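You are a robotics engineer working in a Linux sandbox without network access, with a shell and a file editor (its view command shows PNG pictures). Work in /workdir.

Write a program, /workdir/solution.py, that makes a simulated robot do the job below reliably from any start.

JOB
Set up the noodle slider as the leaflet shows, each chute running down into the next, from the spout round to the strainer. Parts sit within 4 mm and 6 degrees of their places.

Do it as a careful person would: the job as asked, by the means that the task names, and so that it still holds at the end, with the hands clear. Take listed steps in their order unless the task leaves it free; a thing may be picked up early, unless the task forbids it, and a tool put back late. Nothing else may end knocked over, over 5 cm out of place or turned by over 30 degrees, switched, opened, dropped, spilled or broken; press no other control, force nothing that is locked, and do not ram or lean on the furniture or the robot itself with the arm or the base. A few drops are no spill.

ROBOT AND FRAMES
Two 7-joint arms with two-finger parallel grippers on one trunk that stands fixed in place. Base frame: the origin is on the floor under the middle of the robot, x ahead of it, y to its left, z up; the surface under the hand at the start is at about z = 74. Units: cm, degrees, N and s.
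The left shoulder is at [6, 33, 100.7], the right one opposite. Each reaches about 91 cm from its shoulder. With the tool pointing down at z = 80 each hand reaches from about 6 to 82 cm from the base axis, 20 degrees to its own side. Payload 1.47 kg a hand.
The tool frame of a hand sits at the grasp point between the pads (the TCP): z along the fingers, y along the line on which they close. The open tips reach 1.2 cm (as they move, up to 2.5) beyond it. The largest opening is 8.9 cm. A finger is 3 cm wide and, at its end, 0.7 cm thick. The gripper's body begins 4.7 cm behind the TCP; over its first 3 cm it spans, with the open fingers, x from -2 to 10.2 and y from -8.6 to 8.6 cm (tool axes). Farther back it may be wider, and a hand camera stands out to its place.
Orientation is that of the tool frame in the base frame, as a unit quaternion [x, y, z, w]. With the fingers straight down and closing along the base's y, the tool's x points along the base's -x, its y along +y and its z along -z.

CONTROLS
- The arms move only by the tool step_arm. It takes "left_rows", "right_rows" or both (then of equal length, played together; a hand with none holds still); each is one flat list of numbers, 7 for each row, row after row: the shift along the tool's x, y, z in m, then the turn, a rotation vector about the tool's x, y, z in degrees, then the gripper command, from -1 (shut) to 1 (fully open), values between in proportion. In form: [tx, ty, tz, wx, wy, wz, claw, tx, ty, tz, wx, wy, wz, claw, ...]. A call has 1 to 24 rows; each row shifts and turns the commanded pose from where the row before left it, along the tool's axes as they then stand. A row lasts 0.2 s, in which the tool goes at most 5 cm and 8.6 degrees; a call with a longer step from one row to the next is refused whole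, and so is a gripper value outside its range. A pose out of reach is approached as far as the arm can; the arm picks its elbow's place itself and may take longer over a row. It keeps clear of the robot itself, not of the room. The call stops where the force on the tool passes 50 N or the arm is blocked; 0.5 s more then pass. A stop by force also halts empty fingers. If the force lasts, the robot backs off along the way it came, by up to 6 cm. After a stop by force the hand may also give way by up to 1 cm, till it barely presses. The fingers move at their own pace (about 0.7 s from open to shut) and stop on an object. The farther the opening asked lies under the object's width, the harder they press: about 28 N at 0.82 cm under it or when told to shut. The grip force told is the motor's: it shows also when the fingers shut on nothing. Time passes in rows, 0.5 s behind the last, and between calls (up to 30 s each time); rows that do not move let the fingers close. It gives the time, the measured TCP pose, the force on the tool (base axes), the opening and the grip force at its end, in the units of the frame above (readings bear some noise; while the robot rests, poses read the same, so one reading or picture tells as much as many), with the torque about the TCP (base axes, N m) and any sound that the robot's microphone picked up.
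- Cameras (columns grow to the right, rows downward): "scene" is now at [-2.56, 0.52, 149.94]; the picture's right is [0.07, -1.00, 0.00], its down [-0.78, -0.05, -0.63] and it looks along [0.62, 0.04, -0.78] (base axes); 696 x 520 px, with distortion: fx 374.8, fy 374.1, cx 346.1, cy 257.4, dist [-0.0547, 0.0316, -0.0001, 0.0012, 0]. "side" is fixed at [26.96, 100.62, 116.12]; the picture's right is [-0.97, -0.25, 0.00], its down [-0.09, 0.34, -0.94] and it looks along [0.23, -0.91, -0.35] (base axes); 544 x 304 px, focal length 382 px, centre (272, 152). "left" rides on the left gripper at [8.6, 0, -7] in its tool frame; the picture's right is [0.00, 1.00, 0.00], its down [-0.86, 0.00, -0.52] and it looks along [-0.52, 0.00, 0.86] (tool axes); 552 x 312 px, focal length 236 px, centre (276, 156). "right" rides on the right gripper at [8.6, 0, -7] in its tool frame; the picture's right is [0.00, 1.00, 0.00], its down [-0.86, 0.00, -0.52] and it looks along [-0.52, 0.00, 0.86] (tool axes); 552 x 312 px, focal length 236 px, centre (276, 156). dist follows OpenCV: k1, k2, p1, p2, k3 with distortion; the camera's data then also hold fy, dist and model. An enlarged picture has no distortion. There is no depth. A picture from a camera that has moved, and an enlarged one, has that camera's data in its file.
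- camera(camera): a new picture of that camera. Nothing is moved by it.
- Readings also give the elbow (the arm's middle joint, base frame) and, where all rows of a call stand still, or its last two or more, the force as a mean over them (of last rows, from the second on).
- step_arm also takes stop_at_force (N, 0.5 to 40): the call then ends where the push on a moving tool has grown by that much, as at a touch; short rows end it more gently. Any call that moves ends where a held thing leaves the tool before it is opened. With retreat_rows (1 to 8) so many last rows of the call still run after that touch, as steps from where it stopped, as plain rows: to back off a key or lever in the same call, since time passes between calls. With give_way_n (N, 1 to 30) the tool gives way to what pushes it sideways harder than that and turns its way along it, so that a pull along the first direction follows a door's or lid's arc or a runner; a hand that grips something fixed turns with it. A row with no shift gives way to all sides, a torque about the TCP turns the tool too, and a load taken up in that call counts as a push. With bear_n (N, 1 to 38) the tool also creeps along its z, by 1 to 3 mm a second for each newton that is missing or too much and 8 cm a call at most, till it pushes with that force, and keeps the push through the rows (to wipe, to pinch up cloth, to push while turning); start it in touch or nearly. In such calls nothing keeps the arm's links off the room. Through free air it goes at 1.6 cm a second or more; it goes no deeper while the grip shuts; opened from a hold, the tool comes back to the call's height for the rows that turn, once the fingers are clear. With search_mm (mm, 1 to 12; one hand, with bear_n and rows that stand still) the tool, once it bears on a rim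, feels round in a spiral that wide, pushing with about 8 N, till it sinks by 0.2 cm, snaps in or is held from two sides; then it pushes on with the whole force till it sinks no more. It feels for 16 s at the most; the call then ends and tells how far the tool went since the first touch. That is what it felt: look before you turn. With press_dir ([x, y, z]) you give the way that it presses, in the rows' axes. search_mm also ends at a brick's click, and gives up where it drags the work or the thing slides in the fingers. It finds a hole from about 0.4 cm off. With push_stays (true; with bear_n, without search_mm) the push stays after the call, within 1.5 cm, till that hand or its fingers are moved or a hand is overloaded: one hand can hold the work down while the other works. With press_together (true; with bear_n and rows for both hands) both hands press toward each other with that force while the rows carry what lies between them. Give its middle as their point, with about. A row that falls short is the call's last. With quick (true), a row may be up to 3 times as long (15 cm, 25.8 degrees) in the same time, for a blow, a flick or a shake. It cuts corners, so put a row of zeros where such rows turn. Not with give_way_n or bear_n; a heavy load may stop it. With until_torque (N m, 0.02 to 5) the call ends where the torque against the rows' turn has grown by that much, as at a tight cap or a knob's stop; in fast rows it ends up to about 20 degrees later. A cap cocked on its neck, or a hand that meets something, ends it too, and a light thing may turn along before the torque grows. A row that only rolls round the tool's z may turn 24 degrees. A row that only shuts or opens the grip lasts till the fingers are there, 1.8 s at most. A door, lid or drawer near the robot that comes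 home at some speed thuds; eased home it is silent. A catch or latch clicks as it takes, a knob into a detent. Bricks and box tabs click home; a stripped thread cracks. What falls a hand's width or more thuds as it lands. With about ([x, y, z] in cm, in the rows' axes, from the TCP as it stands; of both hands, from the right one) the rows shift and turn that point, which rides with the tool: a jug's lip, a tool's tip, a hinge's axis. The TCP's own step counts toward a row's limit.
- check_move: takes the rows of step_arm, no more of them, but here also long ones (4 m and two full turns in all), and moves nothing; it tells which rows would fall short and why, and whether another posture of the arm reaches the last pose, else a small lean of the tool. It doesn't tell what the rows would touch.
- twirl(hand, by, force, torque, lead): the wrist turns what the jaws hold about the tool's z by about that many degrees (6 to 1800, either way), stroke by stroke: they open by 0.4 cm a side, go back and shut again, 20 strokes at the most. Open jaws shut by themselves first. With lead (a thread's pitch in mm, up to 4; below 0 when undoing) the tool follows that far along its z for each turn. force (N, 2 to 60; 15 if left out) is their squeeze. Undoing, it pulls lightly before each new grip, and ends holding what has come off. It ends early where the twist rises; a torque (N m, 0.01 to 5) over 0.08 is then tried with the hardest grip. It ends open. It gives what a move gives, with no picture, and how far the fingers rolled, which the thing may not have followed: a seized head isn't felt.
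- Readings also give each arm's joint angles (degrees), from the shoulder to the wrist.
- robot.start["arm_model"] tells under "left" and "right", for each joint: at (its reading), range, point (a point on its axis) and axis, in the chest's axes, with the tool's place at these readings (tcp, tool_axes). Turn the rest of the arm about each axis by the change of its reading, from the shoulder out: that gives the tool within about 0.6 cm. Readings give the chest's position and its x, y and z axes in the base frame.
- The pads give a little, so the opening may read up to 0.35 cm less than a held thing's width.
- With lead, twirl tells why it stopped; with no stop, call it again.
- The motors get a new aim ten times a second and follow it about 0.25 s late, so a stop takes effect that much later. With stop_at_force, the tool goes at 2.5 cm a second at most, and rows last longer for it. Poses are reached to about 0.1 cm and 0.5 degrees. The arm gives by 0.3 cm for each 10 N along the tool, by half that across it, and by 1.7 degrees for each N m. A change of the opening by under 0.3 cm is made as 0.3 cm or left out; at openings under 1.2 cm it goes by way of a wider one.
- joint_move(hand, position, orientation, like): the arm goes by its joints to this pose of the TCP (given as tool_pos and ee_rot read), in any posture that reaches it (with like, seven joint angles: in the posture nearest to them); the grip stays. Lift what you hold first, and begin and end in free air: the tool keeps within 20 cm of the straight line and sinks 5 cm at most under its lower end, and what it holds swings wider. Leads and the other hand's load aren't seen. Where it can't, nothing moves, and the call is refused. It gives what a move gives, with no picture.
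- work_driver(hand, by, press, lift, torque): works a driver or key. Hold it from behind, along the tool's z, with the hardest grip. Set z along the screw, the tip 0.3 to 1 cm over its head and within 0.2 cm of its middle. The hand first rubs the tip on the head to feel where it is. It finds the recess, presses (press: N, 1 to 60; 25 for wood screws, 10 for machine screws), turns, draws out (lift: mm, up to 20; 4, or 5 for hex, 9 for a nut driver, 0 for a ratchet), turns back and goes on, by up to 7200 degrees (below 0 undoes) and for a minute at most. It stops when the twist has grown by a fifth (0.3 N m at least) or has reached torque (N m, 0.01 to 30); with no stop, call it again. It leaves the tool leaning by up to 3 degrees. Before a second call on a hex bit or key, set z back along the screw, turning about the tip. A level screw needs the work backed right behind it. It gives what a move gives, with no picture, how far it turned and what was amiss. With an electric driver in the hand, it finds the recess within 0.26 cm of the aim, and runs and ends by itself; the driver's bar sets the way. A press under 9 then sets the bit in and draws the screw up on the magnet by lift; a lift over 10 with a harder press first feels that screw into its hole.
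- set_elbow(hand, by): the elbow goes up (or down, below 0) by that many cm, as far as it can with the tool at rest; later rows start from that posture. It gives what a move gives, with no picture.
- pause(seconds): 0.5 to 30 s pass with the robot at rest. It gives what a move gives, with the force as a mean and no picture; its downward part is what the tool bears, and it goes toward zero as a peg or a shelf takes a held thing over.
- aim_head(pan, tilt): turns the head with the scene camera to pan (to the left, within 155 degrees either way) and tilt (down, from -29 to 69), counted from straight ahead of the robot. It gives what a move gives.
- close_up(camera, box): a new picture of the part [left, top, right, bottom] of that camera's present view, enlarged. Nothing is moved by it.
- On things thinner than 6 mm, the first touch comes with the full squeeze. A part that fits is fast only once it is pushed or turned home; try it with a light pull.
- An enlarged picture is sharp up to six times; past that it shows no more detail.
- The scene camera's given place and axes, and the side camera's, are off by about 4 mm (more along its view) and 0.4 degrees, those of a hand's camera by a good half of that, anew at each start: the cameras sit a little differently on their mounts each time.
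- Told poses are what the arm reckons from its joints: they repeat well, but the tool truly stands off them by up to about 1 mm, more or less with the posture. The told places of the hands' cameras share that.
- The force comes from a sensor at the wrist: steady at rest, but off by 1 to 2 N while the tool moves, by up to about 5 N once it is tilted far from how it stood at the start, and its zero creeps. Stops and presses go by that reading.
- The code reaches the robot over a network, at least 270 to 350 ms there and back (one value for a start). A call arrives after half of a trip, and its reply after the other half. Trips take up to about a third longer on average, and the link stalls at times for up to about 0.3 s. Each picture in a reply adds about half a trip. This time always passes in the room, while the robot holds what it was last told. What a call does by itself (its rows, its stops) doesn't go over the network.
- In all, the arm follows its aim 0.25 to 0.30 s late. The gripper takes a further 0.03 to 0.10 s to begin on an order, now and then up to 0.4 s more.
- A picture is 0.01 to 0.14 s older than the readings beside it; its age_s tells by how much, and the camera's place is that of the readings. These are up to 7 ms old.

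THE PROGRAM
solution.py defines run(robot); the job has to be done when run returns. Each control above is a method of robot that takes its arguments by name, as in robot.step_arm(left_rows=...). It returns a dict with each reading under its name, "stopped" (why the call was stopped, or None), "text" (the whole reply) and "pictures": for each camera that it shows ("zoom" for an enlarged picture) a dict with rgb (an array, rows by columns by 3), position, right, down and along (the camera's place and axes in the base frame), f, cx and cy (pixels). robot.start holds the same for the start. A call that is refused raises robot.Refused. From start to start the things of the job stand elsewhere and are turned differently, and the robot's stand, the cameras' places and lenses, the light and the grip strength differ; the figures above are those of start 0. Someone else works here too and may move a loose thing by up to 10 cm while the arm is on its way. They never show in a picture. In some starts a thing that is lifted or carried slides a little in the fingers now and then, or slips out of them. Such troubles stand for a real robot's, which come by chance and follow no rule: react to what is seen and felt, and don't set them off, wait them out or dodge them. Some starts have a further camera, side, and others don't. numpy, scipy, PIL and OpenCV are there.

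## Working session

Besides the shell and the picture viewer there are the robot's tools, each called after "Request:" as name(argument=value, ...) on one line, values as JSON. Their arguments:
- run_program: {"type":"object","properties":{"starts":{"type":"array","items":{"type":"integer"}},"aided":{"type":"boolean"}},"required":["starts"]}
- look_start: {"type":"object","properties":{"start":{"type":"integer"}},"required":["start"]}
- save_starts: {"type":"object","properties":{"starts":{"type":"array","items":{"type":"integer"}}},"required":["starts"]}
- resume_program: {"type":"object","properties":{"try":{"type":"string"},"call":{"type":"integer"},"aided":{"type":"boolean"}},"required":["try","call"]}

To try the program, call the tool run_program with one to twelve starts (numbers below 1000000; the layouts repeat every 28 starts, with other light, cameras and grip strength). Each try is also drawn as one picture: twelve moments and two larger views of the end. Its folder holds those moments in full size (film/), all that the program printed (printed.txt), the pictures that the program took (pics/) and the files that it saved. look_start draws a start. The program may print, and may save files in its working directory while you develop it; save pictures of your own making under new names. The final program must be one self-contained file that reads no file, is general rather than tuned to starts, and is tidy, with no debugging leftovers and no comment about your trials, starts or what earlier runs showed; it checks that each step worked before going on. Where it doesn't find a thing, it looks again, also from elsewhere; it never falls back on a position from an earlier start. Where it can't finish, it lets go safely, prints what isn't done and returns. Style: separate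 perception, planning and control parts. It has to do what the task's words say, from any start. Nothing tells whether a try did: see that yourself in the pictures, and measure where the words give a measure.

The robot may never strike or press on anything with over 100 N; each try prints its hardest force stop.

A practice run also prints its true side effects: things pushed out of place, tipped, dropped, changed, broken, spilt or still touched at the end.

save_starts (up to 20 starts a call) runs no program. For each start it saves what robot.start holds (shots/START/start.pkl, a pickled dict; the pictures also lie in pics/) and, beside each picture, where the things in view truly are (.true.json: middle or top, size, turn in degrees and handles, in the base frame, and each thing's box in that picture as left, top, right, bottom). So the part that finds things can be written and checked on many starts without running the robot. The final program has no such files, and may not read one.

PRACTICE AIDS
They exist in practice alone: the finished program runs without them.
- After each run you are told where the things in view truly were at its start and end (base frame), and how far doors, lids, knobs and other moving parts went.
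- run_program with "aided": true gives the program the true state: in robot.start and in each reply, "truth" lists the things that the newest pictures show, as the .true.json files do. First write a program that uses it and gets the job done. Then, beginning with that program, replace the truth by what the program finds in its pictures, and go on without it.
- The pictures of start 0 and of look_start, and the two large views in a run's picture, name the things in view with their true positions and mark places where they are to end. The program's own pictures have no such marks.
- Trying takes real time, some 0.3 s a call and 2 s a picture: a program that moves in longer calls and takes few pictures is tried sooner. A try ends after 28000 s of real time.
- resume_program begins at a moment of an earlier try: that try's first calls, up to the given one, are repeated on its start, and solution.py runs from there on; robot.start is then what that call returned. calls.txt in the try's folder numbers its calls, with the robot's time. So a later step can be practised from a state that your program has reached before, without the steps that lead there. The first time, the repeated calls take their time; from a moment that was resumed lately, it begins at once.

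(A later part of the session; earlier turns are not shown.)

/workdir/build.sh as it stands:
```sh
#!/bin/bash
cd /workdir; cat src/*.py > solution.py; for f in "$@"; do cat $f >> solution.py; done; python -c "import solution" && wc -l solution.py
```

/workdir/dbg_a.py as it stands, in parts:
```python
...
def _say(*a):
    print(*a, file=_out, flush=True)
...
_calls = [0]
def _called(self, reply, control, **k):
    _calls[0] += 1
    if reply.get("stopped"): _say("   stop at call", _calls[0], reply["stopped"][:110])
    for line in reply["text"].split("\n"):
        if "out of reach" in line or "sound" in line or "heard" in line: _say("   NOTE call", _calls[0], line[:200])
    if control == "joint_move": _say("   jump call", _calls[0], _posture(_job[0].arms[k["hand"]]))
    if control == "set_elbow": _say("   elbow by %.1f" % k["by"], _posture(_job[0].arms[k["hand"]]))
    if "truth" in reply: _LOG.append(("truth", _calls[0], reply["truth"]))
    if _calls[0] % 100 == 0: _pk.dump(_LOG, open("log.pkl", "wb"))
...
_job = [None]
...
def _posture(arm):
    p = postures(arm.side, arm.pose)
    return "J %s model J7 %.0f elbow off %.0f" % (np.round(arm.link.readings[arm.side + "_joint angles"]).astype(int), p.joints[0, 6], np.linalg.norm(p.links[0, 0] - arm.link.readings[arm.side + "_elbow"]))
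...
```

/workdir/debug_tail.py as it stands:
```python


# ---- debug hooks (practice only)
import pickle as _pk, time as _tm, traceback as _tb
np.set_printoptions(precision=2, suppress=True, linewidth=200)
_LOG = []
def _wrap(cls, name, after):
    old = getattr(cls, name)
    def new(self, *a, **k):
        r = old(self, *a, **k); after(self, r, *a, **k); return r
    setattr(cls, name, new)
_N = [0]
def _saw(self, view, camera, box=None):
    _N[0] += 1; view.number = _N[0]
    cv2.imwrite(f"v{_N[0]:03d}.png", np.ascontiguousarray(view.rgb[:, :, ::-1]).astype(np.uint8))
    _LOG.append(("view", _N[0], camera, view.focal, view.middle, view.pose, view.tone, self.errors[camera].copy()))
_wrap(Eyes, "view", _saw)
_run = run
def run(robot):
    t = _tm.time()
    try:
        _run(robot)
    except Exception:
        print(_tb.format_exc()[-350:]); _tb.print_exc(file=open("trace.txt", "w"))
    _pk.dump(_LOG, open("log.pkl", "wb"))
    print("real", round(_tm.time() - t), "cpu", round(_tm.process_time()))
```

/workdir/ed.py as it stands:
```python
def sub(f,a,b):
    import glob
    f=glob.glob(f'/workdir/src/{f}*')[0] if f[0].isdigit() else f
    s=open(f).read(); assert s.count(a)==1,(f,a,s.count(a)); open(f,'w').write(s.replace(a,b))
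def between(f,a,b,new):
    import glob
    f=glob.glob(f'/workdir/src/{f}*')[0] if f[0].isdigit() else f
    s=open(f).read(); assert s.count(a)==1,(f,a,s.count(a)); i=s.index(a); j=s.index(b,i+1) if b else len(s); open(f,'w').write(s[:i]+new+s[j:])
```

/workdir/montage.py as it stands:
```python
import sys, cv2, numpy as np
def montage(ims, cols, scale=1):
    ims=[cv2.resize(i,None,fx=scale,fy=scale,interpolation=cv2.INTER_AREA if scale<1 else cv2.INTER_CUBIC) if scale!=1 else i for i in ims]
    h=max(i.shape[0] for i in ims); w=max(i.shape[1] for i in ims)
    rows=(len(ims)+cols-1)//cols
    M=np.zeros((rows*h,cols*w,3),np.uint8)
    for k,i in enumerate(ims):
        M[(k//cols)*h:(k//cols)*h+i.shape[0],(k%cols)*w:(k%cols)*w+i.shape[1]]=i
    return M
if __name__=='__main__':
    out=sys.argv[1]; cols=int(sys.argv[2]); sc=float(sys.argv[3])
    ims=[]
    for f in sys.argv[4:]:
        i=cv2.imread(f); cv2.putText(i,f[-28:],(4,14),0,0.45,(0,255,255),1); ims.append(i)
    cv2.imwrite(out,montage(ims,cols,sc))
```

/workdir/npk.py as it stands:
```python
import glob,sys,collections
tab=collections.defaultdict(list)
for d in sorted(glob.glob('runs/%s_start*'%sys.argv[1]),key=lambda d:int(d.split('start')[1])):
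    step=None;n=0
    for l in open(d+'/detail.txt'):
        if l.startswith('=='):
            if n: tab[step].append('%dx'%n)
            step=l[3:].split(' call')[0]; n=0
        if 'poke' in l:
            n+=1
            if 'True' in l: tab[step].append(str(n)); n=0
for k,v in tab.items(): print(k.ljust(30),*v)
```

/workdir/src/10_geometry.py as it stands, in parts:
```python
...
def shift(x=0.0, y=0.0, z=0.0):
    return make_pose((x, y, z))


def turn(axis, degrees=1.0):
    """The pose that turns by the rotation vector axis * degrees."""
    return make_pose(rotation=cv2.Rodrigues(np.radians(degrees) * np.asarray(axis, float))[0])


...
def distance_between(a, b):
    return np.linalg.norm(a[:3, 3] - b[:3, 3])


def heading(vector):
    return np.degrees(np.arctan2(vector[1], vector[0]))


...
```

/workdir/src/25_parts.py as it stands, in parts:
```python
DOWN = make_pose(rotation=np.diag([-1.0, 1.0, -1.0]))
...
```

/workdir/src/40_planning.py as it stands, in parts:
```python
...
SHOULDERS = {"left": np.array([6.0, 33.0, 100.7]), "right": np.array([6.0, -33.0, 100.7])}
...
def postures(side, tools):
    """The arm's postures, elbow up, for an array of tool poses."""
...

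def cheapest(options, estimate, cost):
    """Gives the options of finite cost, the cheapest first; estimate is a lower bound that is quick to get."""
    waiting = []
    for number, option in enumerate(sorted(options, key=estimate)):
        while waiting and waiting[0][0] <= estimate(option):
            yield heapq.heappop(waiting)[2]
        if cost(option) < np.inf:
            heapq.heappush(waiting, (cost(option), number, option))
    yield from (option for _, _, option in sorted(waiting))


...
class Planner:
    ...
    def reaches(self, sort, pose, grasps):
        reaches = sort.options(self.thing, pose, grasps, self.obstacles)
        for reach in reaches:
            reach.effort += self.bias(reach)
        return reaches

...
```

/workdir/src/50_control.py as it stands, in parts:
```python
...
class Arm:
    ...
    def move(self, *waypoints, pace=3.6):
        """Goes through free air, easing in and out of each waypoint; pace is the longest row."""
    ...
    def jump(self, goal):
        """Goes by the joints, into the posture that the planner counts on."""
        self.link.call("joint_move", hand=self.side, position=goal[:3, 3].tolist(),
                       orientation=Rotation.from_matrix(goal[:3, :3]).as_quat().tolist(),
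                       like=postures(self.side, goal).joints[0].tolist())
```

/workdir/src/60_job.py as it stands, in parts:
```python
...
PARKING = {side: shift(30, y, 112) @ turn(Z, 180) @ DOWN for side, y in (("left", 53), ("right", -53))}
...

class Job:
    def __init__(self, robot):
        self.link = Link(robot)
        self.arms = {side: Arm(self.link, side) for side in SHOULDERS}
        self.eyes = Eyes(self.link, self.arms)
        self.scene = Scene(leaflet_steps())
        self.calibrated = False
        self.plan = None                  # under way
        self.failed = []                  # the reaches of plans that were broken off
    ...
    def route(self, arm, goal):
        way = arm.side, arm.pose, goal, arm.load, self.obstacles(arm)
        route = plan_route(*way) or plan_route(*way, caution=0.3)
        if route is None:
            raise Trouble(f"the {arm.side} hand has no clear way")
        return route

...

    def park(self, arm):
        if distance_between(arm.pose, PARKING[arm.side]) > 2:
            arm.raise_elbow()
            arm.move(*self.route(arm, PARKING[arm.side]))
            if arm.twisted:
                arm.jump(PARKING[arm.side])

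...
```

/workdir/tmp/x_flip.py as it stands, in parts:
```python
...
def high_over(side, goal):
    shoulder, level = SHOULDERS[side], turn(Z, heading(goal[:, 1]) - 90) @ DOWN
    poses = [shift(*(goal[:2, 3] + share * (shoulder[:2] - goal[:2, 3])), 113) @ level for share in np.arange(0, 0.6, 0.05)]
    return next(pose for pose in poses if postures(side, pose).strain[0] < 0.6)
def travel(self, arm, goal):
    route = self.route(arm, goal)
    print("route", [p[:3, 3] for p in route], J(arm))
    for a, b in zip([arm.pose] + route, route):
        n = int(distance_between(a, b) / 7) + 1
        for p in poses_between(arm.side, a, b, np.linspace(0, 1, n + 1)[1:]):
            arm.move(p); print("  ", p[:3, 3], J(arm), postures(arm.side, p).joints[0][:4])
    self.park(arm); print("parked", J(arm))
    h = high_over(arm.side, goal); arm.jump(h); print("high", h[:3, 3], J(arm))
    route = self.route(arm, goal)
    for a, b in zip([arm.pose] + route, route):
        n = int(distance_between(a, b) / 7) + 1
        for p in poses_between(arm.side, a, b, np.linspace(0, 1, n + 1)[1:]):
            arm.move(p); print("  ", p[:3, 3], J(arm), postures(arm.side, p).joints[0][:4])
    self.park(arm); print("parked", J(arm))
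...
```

Request:
run_program(starts=[3,5,7,10,12,13])

```text
start 3: the program ran to its end; ended at 1139 s after 628 calls; force stops 0; side effects: none; picture: runs/035_start3/film.png
truly, at the start (base frame, cm): shortest pillar middle [27.1, 18.4, 76.8], turned -3.0 degrees; noodle chute middle [28.2, -12.1, 76.4], turned 108.0 degrees; short pillar middle [57.5, 34.3, 79.7], turned -102.0 degrees; noodle chute middle [38.1, -31.2, 76.4], turned -99.0 degrees; tall pillar middle [54.0, 18.4, 82.0], turned -102.0 degrees; noodle chute middle [54.1, -30.6, 76.4], turned 69.0 degrees; tallest pillar middle [56.4, 29.0, 84.2], turned -102.0 degrees; noodle chute middle [60.4, -2.7, 76.4], turned -88.0 degrees; water pump middle [44.2, 30.9, 76.0], turned 113.0 degrees; noodle strainer middle [26.5, 10.8, 75.6], turned -152.0 degrees; dipping cup middle [34.4, 32.0, 76.8], turned 171.0 degrees; riser pipe middle [58.7, 39.5, 85.0], turned -102.0 degrees; water spout middle [39.2, 45.0, 76.1], turned -25.0 degrees; slider base middle [45.3, -5.0, 76.6], turned -90.0 degrees; slider leaflet middle [78.8, -0.5, 87.3], turned -91.0 degrees; pillar holder middle [56.4, 29.0, 75.0], turned -102.0 degrees
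truly, at the end (base frame, cm): shortest pillar middle [38.8, -10.5, 77.5], turned 0.0 degrees; noodle chute middle [38.9, -10.5, 81.4], turned 90.0 degrees; short pillar middle [47.3, -16.0, 79.7], turned -90.0 degrees; noodle chute middle [47.4, -16.0, 85.9], turned -180.0 degrees; tall pillar middle [52.8, -7.5, 82.0], turned -90.0 degrees; noodle chute middle [44.3, -2.0, 94.9], turned 0.0 degrees; tallest pillar middle [44.3, -2.0, 84.2], turned -90.0 degrees; noodle chute middle [52.8, -7.5, 90.4], turned -90.0 degrees; water pump middle [38.8, 5.6, 78.0], turned 90.0 degrees; noodle strainer middle [38.8, -1.9, 77.6], turned -151.0 degrees; dipping cup middle [50.8, 5.6, 78.8], turned 168.0 degrees; riser pipe middle [38.8, 5.2, 89.0], turned -90.0 degrees; water spout middle [38.7, 1.0, 99.8], turned -90.0 degrees
The noodle slider is set up.
real 1713 cpu 82

start 5: the program ran to its end; ended at 1303 s after 710 calls; force stops 0; side effects: none; picture: runs/035_start5/film.png
truly, at the start (base frame, cm): shortest pillar middle [47.8, 30.5, 76.8], turned 24.0 degrees; noodle chute middle [36.7, -30.5, 76.4], turned 90.0 degrees; short pillar middle [64.6, 39.2, 79.7], turned -82.0 degrees; noodle chute middle [43.6, -26.7, 76.4], turned -93.0 degrees; tall pillar middle [66.8, 23.1, 82.0], turned -82.0 degrees; noodle chute middle [51.2, -26.1, 76.4], turned 89.0 degrees; tallest pillar middle [65.4, 33.8, 84.2], turned -82.0 degrees; noodle chute middle [62.2, -32.0, 76.4], turned -107.0 degrees; water pump middle [30.2, 8.5, 76.0], turned 35.0 degrees; noodle strainer middle [48.6, 22.4, 75.6], turned -14.0 degrees; dipping cup middle [48.5, 39.5, 76.8], turned -81.0 degrees; riser pipe middle [63.9, 44.5, 85.0], turned -82.0 degrees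; water spout middle [33.5, 36.6, 76.1], turned -172.0 degrees; slider base middle [50.3, 0.0, 76.6], turned -90.0 degrees; pillar holder middle [65.4, 33.8, 75.0], turned -82.0 degrees; slider leaflet middle [81.5, -3.1, 87.3], turned -92.0 degrees
truly, at the end (base frame, cm): shortest pillar middle [44.1, -5.5, 77.5], turned 0.0 degrees; noodle chute middle [49.6, 3.0, 94.9], turned 0.0 degrees; short pillar middle [52.5, -11.0, 79.7], turned -90.0 degrees; noodle chute middle [58.1, -2.5, 90.4], turned -90.0 degrees; tall pillar middle [58.1, -2.5, 82.0], turned -90.0 degrees; noodle chute middle [52.6, -11.0, 85.9], turned 180.0 degrees; tallest pillar middle [49.6, 3.0, 84.2], turned -90.0 degrees; noodle chute middle [44.1, -5.5, 81.4], turned 90.0 degrees; water pump middle [44.1, 10.7, 78.0], turned 0.0 degrees; noodle strainer middle [44.1, 3.1, 77.6], turned -17.0 degrees; dipping cup middle [56.1, 10.6, 78.8], turned -73.0 degrees; riser pipe middle [44.2, 10.3, 89.0], turned -90.0 degrees; water spout middle [44.2, 6.1, 99.8], turned -90.0 degrees
The noodle slider is set up.
real 1962 cpu 81

start 7: the program ran to its end; ended at 1200 s after 677 calls; force stops 0; side effects: none; picture: runs/035_start7/film.png
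truly, at the start (base frame, cm): shortest pillar middle [70.4, 44.8, 76.8], turned 82.0 degrees; noodle chute middle [27.8, -33.5, 76.4], turned 85.0 degrees; short pillar middle [52.8, 39.8, 79.7], turned -90.0 degrees; noodle chute middle [40.3, -32.7, 76.4], turned -103.0 degrees; tall pillar middle [52.8, 23.6, 82.0], turned -90.0 degrees; noodle chute middle [52.0, -25.2, 76.4], turned -96.0 degrees; tallest pillar middle [52.8, 34.4, 84.2], turned -90.0 degrees; noodle chute middle [56.6, -40.9, 76.4], turned 6.0 degrees; water pump middle [33.6, 22.4, 76.0], turned -10.0 degrees; noodle strainer middle [69.0, 24.2, 75.6], turned -80.0 degrees; dipping cup middle [42.8, 41.7, 76.8], turned -72.0 degrees; riser pipe middle [52.8, 45.2, 85.0], turned -90.0 degrees; water spout middle [27.7, 15.0, 76.1], turned 171.0 degrees; slider base middle [45.3, 0.0, 76.6], turned -90.0 degrees; pillar holder middle [52.8, 34.4, 75.0], turned -90.0 degrees; slider leaflet middle [74.3, -7.5, 87.3], turned -108.0 degrees
truly, at the end (base frame, cm): shortest pillar middle [39.0, -5.5, 77.5], turned 90.0 degrees; noodle chute middle [39.0, -5.5, 81.4], turned 90.0 degrees; short pillar middle [47.5, -11.0, 79.7], turned -90.0 degrees; noodle chute middle [53.0, -2.5, 90.4], turned -90.0 degrees; tall pillar middle [53.0, -2.5, 82.0], turned -90.0 degrees; noodle chute middle [47.5, -11.0, 85.9], turned 179.0 degrees; tallest pillar middle [44.5, 3.0, 84.2], turned -91.0 degrees; noodle chute middle [44.5, 3.0, 94.9], turned 0.0 degrees; water pump middle [39.1, 10.7, 78.0], turned 0.0 degrees; noodle strainer middle [39.0, 3.1, 77.6], turned -79.0 degrees; dipping cup middle [51.0, 10.6, 78.8], turned -69.0 degrees; riser pipe middle [39.1, 10.3, 89.0], turned -90.0 degrees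; water spout middle [39.1, 6.1, 99.8], turned -90.0 degrees
The noodle slider is set up.
real 1783 cpu 82

start 10: the program ran to its end; ended at 1218 s after 648 calls; force stops 0; side effects: none; picture: runs/035_start10/film.png
truly, at the start (base frame, cm): shortest pillar middle [26.5, 25.5, 76.8], turned -56.0 degrees; noodle chute middle [24.6, -37.7, 76.4], turned 86.0 degrees; short pillar middle [55.4, 30.8, 79.7], turned -93.0 degrees; noodle chute middle [32.3, -35.5, 76.4], turned -94.0 degrees; tall pillar middle [54.6, 14.6, 82.0], turned -93.0 degrees; noodle chute middle [49.6, -34.4, 76.4], turned 95.0 degrees; tallest pillar middle [55.1, 25.4, 84.2], turned -93.0 degrees; noodle chute middle [56.2, -30.0, 76.4], turned 88.0 degrees; water pump middle [73.3, 20.9, 76.0], turned 81.0 degrees; noodle strainer middle [28.1, 11.2, 75.6], turned -91.0 degrees; dipping cup middle [45.7, 49.9, 76.8], turned -105.0 degrees; riser pipe middle [55.7, 36.2, 85.0], turned -93.0 degrees; water spout middle [39.3, 23.1, 76.1], turned -65.0 degrees; slider base middle [45.3, -5.0, 76.6], turned -90.0 degrees; pillar holder middle [55.1, 25.4, 75.0], turned -93.0 degrees; slider leaflet middle [78.6, -8.8, 87.3], turned -91.0 degrees
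truly, at the end (base frame, cm): shortest pillar middle [39.0, -10.5, 77.5], turned -90.0 degrees; noodle chute middle [39.0, -10.5, 81.4], turned 90.0 degrees; short pillar middle [47.5, -16.0, 79.7], turned -90.0 degrees; noodle chute middle [47.5, -16.0, 85.9], turned 180.0 degrees; tall pillar middle [53.0, -7.5, 82.0], turned -90.0 degrees; noodle chute middle [44.5, -2.0, 94.9], turned 0.0 degrees; tallest pillar middle [44.5, -2.0, 84.2], turned -90.0 degrees; noodle chute middle [53.0, -7.5, 90.4], turned -90.0 degrees; water pump middle [38.9, 5.7, 78.0], turned 90.0 degrees; noodle strainer middle [39.0, -1.9, 77.7], turned -89.0 degrees; dipping cup middle [50.9, 5.6, 78.8], turned -107.0 degrees; riser pipe middle [38.9, 5.3, 89.0], turned -90.0 degrees; water spout middle [38.8, 1.1, 99.8], turned -90.0 degrees
The noodle slider is set up.
real 1799 cpu 82

start 12: the program ran to its end; ended at 1400 s after 764 calls; force stops 0; side effects: none; picture: runs/035_start12/film.png
truly, at the start (base frame, cm): shortest pillar middle [41.8, 33.8, 76.8], turned -140.0 degrees; noodle chute middle [37.4, -15.5, 76.4], turned -77.0 degrees; short pillar middle [61.1, 25.8, 79.7], turned -97.0 degrees; noodle chute middle [39.4, -46.4, 76.4], turned -67.0 degrees; tall pillar middle [59.2, 9.7, 82.0], turned -97.0 degrees; noodle chute middle [56.0, -41.3, 76.4], turned -70.0 degrees; tallest pillar middle [60.5, 20.4, 84.2], turned -97.0 degrees; noodle chute middle [68.6, -36.0, 76.4], turned -93.0 degrees; water pump middle [35.4, 0.5, 76.0], turned 154.0 degrees; noodle strainer middle [49.5, 11.4, 75.6], turned 77.0 degrees; dipping cup middle [71.6, 26.8, 76.8], turned -167.0 degrees; riser pipe middle [61.7, 31.1, 85.0], turned -97.0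 degrees; water spout middle [60.8, 46.8, 76.1], turned 7.0 degrees; slider base middle [55.3, -10.0, 76.6], turned -90.0 degrees; pillar holder middle [60.5, 20.4, 75.0], turned -97.0 degrees
truly, at the end (base frame, cm): shortest pillar middle [49.0, -15.5, 77.5], turned -180.0 degrees; noodle chute middle [49.0, -15.5, 81.4], turned 90.0 degrees; short pillar middle [57.5, -21.0, 79.7], turned -180.0 degrees; noodle chute middle [54.4, -7.0, 94.9], turned 0.0 degrees; tall pillar middle [63.0, -12.5, 82.0], turned -90.0 degrees; noodle chute middle [63.0, -12.5, 90.4], turned -89.0 degrees; tallest pillar middle [54.4, -7.0, 84.2], turned -90.0 degrees; noodle chute middle [57.5, -21.0, 85.9], turned -180.0 degrees; water pump middle [48.9, 0.5, 78.0], turned -180.0 degrees; noodle strainer middle [48.9, -6.9, 77.6], turned 78.0 degrees; dipping cup middle [60.9, 0.6, 78.8], turned -169.0 degrees; riser pipe middle [48.9, 0.1, 89.0], turned -90.0 degrees; water spout middle [48.9, -4.0, 99.8], turned -90.0 degrees
At the strainer: the strainer is no longer between the fingers.
The noodle slider is set up.
real 2131 cpu 88

start 13: the program ran to its end; ended at 1275 s after 730 calls; force stops 0; side effects: none; picture: runs/035_start13/film.png
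truly, at the start (base frame, cm): shortest pillar middle [46.4, 11.8, 76.8], turned 51.0 degrees; noodle chute middle [38.2, -32.5, 76.4], turned -76.0 degrees; short pillar middle [67.5, 27.1, 79.7], turned -102.0 degrees; noodle chute middle [47.7, -35.6, 76.4], turned -76.0 degrees; tall pillar middle [64.3, 11.2, 82.0], turned -102.0 degrees; noodle chute middle [56.8, -41.0, 76.4], turned 88.0 degrees; tallest pillar middle [66.4, 21.8, 84.2], turned -102.0 degrees; noodle chute middle [64.9, -43.9, 76.4], turned -106.0 degrees; water pump middle [59.6, 40.0, 76.0], turned -38.0 degrees; noodle strainer middle [37.3, -4.3, 75.6], turned 94.0 degrees; dipping cup middle [44.3, 37.3, 76.8], turned 135.0 degrees; riser pipe middle [68.6, 32.4, 85.0], turned -102.0 degrees; water spout middle [52.2, 16.9, 76.1], turned 112.0 degrees; slider base middle [55.3, -10.0, 76.6], turned -90.0 degrees; pillar holder middle [66.4, 21.8, 75.0], turned -102.0 degrees
truly, at the end (base frame, cm): shortest pillar middle [48.9, -15.5, 77.5], turned 0.0 degrees; noodle chute middle [54.5, -7.0, 94.9], turned -1.0 degrees; short pillar middle [57.4, -21.0, 79.7], turned 180.0 degrees; noodle chute middle [48.9, -15.5, 81.4], turned 90.0 degrees; tall pillar middle [63.0, -12.5, 82.0], turned -90.0 degrees; noodle chute middle [57.4, -21.0, 85.9], turned 180.0 degrees; tallest pillar middle [54.5, -7.0, 84.2], turned -90.0 degrees; noodle chute middle [63.0, -12.5, 90.4], turned -90.0 degrees; water pump middle [49.0, 0.7, 78.0], turned -90.0 degrees; noodle strainer middle [49.0, -6.8, 77.6], turned 96.0 degrees; dipping cup middle [61.0, 0.6, 78.8], turned 135.0 degrees; riser pipe middle [49.1, 0.3, 89.0], turned -90.0 degrees; water spout middle [49.1, -3.9, 99.8], turned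 -90.0 degrees
At the pump: the pump slipped out of the fingers.
The noodle slider is set up.
real 1926 cpu 81
```

```bash
cd /workdir; python npk.py 035; for s in 3 5 7 10 12 13; do echo "--- $s"; grep -E "!!|NOTE|elbow by|HOLD MOVED|feel |stop at" runs/035_start$s/detail.txt | cut -c1-170; awk '/== pump/,/== shortest/' runs/035_start$s/detail.txt | grep poke | cut -c1-170; done
```

```text
dipping cup                    1 2 1 1 1 2
strainer                       1 2 1 1 1 1
pump                           1 1 4 2 8 3x
shortest pillar                1 1 1 1 1 1
tallest pillar                 1 1 1 1 1 2
tall pillar                    1 1 1 1 1 1
short pillar                   1 2 1 1 1 1
chute on the shortest pillar   1 2 1 1 4 3
chute on the short pillar      1 1 1 1 1 1
chute on the tall pillar       1 1 1 1 1 1
chute on the tallest pillar    1 1 1 1 3 1
riser pipe                     1 2 1 1 1 2
spout                          1 2 1 1 1 1
--- 3
   elbow by 3.7 J [ 42  26  30 104 -15  54  79] model J7 69 elbow off 5
   elbow by 12.6 J [-108  -33  157   91    0   60   98] model J7 106 elbow off 4
   elbow by 3.6 J [ 26  27  27 100 -14  56 -31] model J7 -41 elbow off 5
   elbow by 5.6 J [-42  15  47 123 -15  48 -55] model J7 -66 elbow off 5
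   poke True 0.00 aim [0. 0.] touch [ 2.43 -2.57] <0.3 [ 0.03  0.01 -0.03] a0.3 -1.3 -1.0 -1.1 -1.1 -1.0 2.5 11.7 -1.0
--- 5
   elbow by 3.9 J [-107  -21  153  114   13   48   39] model J7 48 elbow off 4
   elbow by 4.3 J [-114  -22  156  114   11   46   36] model J7 44 elbow off 4
   elbow by 8.2 J [-119  -31  164   93   -5   58   94] model J7 100 elbow off 3
   elbow by 4.0 J [-112  -20  146   88   10   76   33] model J7 40 elbow off 4
   elbow by 9.6 J [-36 -13  67 105  12  81 118] model J7 129 elbow off 6
   poke True 0.00 aim [0. 0.] touch [ 0.81 -2.21] <1.2 [0.01 0.02 0.  ] a0.2 -0.6 -0.3 -0.7 -0.2 -0.2 0.6 5.6 8.7 12.5 3.3
--- 7
   elbow by 3.2 J [  3  25  28 108 -14  51  83] model J7 73 elbow off 5
   elbow by 5.0 J [-88 -19 139 121  17  46  40] model J7 53 elbow off 6
   elbow by 3.8 J [-100  -17  147  122   13   44   38] model J7 48 elbow off 4
   elbow by 15.8 J [-99 -28 146 103   4  55  93] model J7 105 elbow off 6
   elbow by 3.7 J [-106  -19  147   90   10   74   40] model J7 47 elbow off 4
   elbow by 12.2 J [  7 -26  24 132  11  73  93] model J7 102 elbow off 6
   elbow by 3.3 J [ 42  22  34 116 -47  53 114] model J7 106 elbow off 5
   poke False 0.82 aim [0. 0.] touch [ 1.74 -1.8 ] <0.2 [0.03 0.08 0.04] a0.4 -1.2 -1.1 1.8 6.0 -0.8
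   poke False 0.80 aim [-0.02  0.02] touch [ 1.91 -2.12] <0.3 [ 0.03 -0.09  0.01] a0.2 -1.0 -1.2 1.5 4.9 -1.3
   poke False 0.73 aim [0.   0.06] touch [ 2.26 -1.62] <0.3 [-0.05  0.   -0.05] a0.2 -1.1 -1.1 2.3 -1.3
   poke True 0.00 aim [-0.08  0.  ] touch [2.27 1.92] <0.3 [ 0.06  0.05 -0.01] a0.2 -1.0 -1.0 -1.3 -1.0 -1.2 2.1 7.8 11.6 0.5
--- 10
   elbow by 4.0 J [ 52  37  24  86 -17  60  71] model J7 61 elbow off 5
   elbow by 12.2 J [-103  -34  151   91    5   60   95] model J7 107 elbow off 6
   elbow by 2.7 J [ 16 -22  26 128  10  72 -52] model J7 -43 elbow off 5
   poke False 0.88 aim [0. 0.] touch [-1.61 -1.63] <1.0 [-0.01 -0.02  0.03] a0.1 -0.6 0.1 5.2 -1.1
   poke True 0.00 aim [0.02 0.02] touch [ 0.35 -2.65] <0.5 [ 0.01 -0.    0.02] a0.3 -0.9 -0.9 -0.7 -1.1 -0.9 1.9 14.3 -0.8
--- 12
   !! call 97 the strainer is no longer between the fingers
   elbow by 7.4 J [-114  -23  154  109   12   51   79] model J7 88 elbow off 4
   elbow by 3.3 J [ 19  27  28 107 -16  50  54] model J7 44 elbow off 5
   elbow by 4.2 J [ 31  40  22  85 -16  58  56] model J7 47 elbow off 5
   poke False 0.77 aim [0. 0.] touch [ 2.58 -2.37] <1.0 [ 0.03 -0.01  0.02] a0.1 -0.7 -0.4 1.8 6.1 -0.7
   poke False 0.80 aim [-0.02  0.02] touch [ 2.04 -2.53] <0.9 [-0.    0.03  0.02] a0.2 -0.7 -0.6 2.1 6.7 -0.7
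   poke False 0.73 aim [-0.06  0.  ] touch [2.03 0.57] <0.9 [ 0.02 -0.02 -0.02] a0.2 -0.7 -0.6 2.7 -0.9
   poke False 0.71 aim [-0.1  0. ] touch [0.85 1.48] <0.9 [-0.   -0.05  0.01] a0.2 -0.9 -0.6 2.4 -0.7
   poke False 0.80 aim [-0.1  -0.06] touch [2.36 2.89] <0.9 [ 0.01 -0.04 -0.01] a0.2 -0.6 -0.9 2.4 8.3 -0.7
   poke False 0.76 aim [-0.12 -0.1 ] touch [1.09 2.68] <0.9 [0.01 0.02 0.02] a0.2 -0.6 -1.0 1.8 6.2 -0.9
   poke False 0.69 aim [-0.18 -0.08] touch [-0.41  2.84] <0.9 [ 0.02  0.02 -0.04] a0.2 -0.7 -0.9 2.4 -0.7
   poke True 0.00 aim [-0.12 -0.16] touch [ 2.23 -1.67] <0.4 [0.01 0.02 0.04] a0.2 -0.9 -1.1 -0.9 -0.9 -0.8 0.1 3.9 9.6 2.6
--- 13
   stop at call 188 stopped in row 4 (left hand): the held thing left the tool; the commanded pose is now the measured one
   !! call 188 the pump slipped out of the fingers
   elbow by 4.1 J [-124  -22  152   77   10   84  117] model J7 124 elbow off 3
   poke False 0.86 aim [0. 0.] touch [ 2.58 -1.37] <1.0 [0.02 0.05 0.02] a0.3 -0.6 -0.3 4.2 -0.6
   poke False 0.85 aim [-0.02  0.02] touch [ 2.16 -2.33] <0.9 [-0.04  0.01 -0.02] a0.3 -0.6 -0.5 3.7 -0.7
   poke False 0.85 aim [0.   0.06] touch [2.73 0.21] <0.9 [ 0.01  0.03 -0.01] a0.2 -0.7 -0.3 3.6 -0.9
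```

View /workdir/runs/035_start13/film.png

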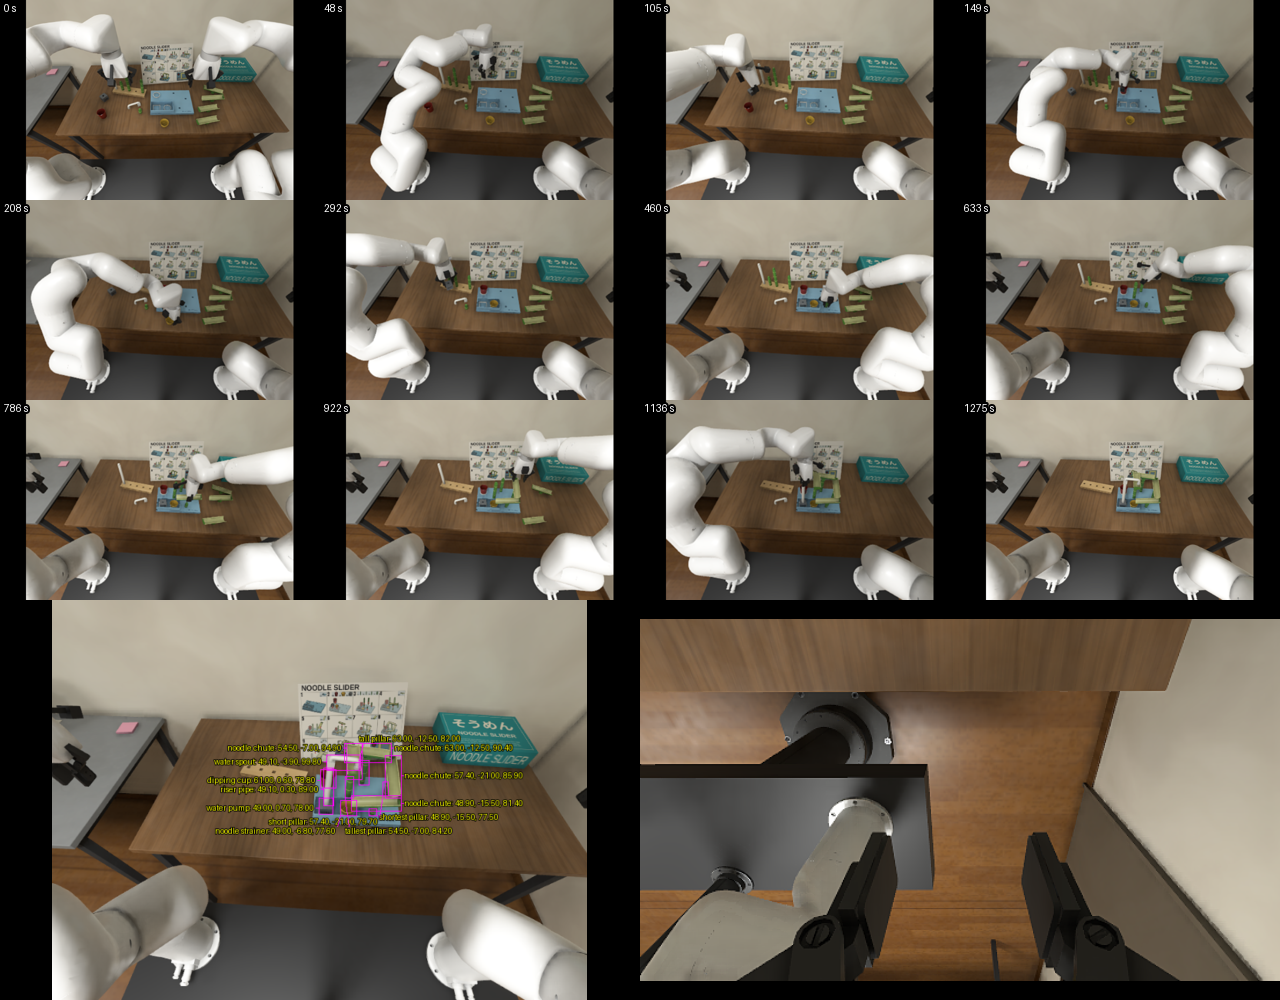

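```bash
cd /workdir && python - <<'E'
from ed import *
sub('40','''def cheapest(''','''def high_over(side, point):
    """An easy pose, fingers down, above all things on the table and as nearly over the point as the arm reaches."""
    out = (point - SHOULDERS[side])[:2]
    return shift(*SHOULDERS[side][:2], 113) @ turn(Z, heading(out)) @ shift(np.clip(np.linalg.norm(out), 31, 53)) @ turn(Z, 180) @ DOWN


def cheapest(''')
sub('60','''    def travel(self, arm, goal):
        arm.move(*self.route(arm, goal))
''','''    def travel(self, arm, goal):
        if all(map(is_parked, self.arms.values())):
            # Taken by the joints, the long sweep doesn't roll the upper arm.
            arm.jump(high_over(arm.side, goal[:3, 3]))
        arm.move(*self.route(arm, goal))
''')
sub('60','''    def park(self, arm):
        if distance_between(arm.pose, PARKING[arm.side]) > 2:''','''    def park(self, arm):
        if not is_parked(arm):''')
sub('60','''        if distance_between(arm.pose, PARKING[arm.side]) > 2:
            if arm.opening''','''        if not is_parked(arm):
            if arm.opening''')
sub('60','''class Job:''','''def is_parked(arm):
    return distance_between(arm.pose, PARKING[arm.side]) < 2


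class Job:''')
sub('dbg_a.py','''    if control == "joint_move": _say("   jump call", _calls[0], _posture(_job[0].arms[k["hand"]]))\n''','''    if control == "joint_move" and abs(reply[k["hand"] + "_joint angles"][2]) > 8: _say("   jump call", _calls[0], _posture(_job[0].arms[k["hand"]]))\n''')
E
cat > tmp/h.py <<'E'
from dev import *
for side in SHOULDERS:
    for p in ((25,0,80),(45,0,80),(60,-30,80),(25,50,80),(70,45,80),(25,-40,80)):
        h=high_over(side,np.array(p)); q=postures(side,h); print(side,p,h[:3,3],q.joints[0].round(),q.strain.round(2))
E
./py tmp/h.py; ./build.sh debug_tail.py dbg_a.py
```

```text
left (25, 0, 80) [ 25.  -0. 113.] [ 60. -18.  -0. 108.  -0.  90.  -0.] [0.]
left (45, 0, 80) [ 45.   0. 113.] [40.  8.  0. 80. -0. 92. -0.] [0.]
left (60, -30, 80) [ 40.49  -7.24 113.  ] [49. 13.  0. 74. -0. 93. -0.] [0.]
left (25, 50, 80) [ 29.1   53.67 113.  ] [-42. -31.  -0. 119.  -0.  92.  -0.] [0.]
left (70, 45, 80) [ 58.09  42.77 113.  ] [-11.  13.   0.  74.  -0.  93.  -0.] [0.]
left (25, -40, 80) [ 19.35 -18.29 113.  ] [75. 13.  0. 74. -0. 93. -0.] [0.]
right (25, 0, 80) [ 25.   0. 113.] [ 60. -18.  -0. 108.   0.  90.   0.] [0.]
right (45, 0, 80) [ 45.  -0. 113.] [40.  8.  0. 80.  0. 92.  0.] [0.]
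right (60, -30, 80) [ 58.92 -30.06 113.  ] [ 3. 13.  0. 74.  0. 93.  0.] [0.]
right (25, 50, 80) [ 17.83  18.66 113.  ] [77. 13.  0. 74.  0. 93.  0.] [0.]
right (70, 45, 80) [ 39.62   7.97 113.  ] [51. 13.  0. 74.  0. 93.  0.] [0.]
right (25, -40, 80) [ 35.09 -43.72 113.  ] [-20. -31.  -0. 119.   0.  92.   0.] [0.]
2319 solution.py
```

```bash
cd /workdir && python - <<'E'
from ed import *
sub('60','''            # Taken by the joints, the long sweep doesn't roll the upper arm.
            arm.jump(high_over(arm.side, goal[:3, 3]))
''','''            # Taken by the joints, the long sweep doesn't roll the upper arm.
            with suppress(Trouble):
                arm.jump(high_over(arm.side, goal[:3, 3]))
''')
E
./build.sh debug_tail.py dbg_a.py
```

```text
2320 solution.py
```

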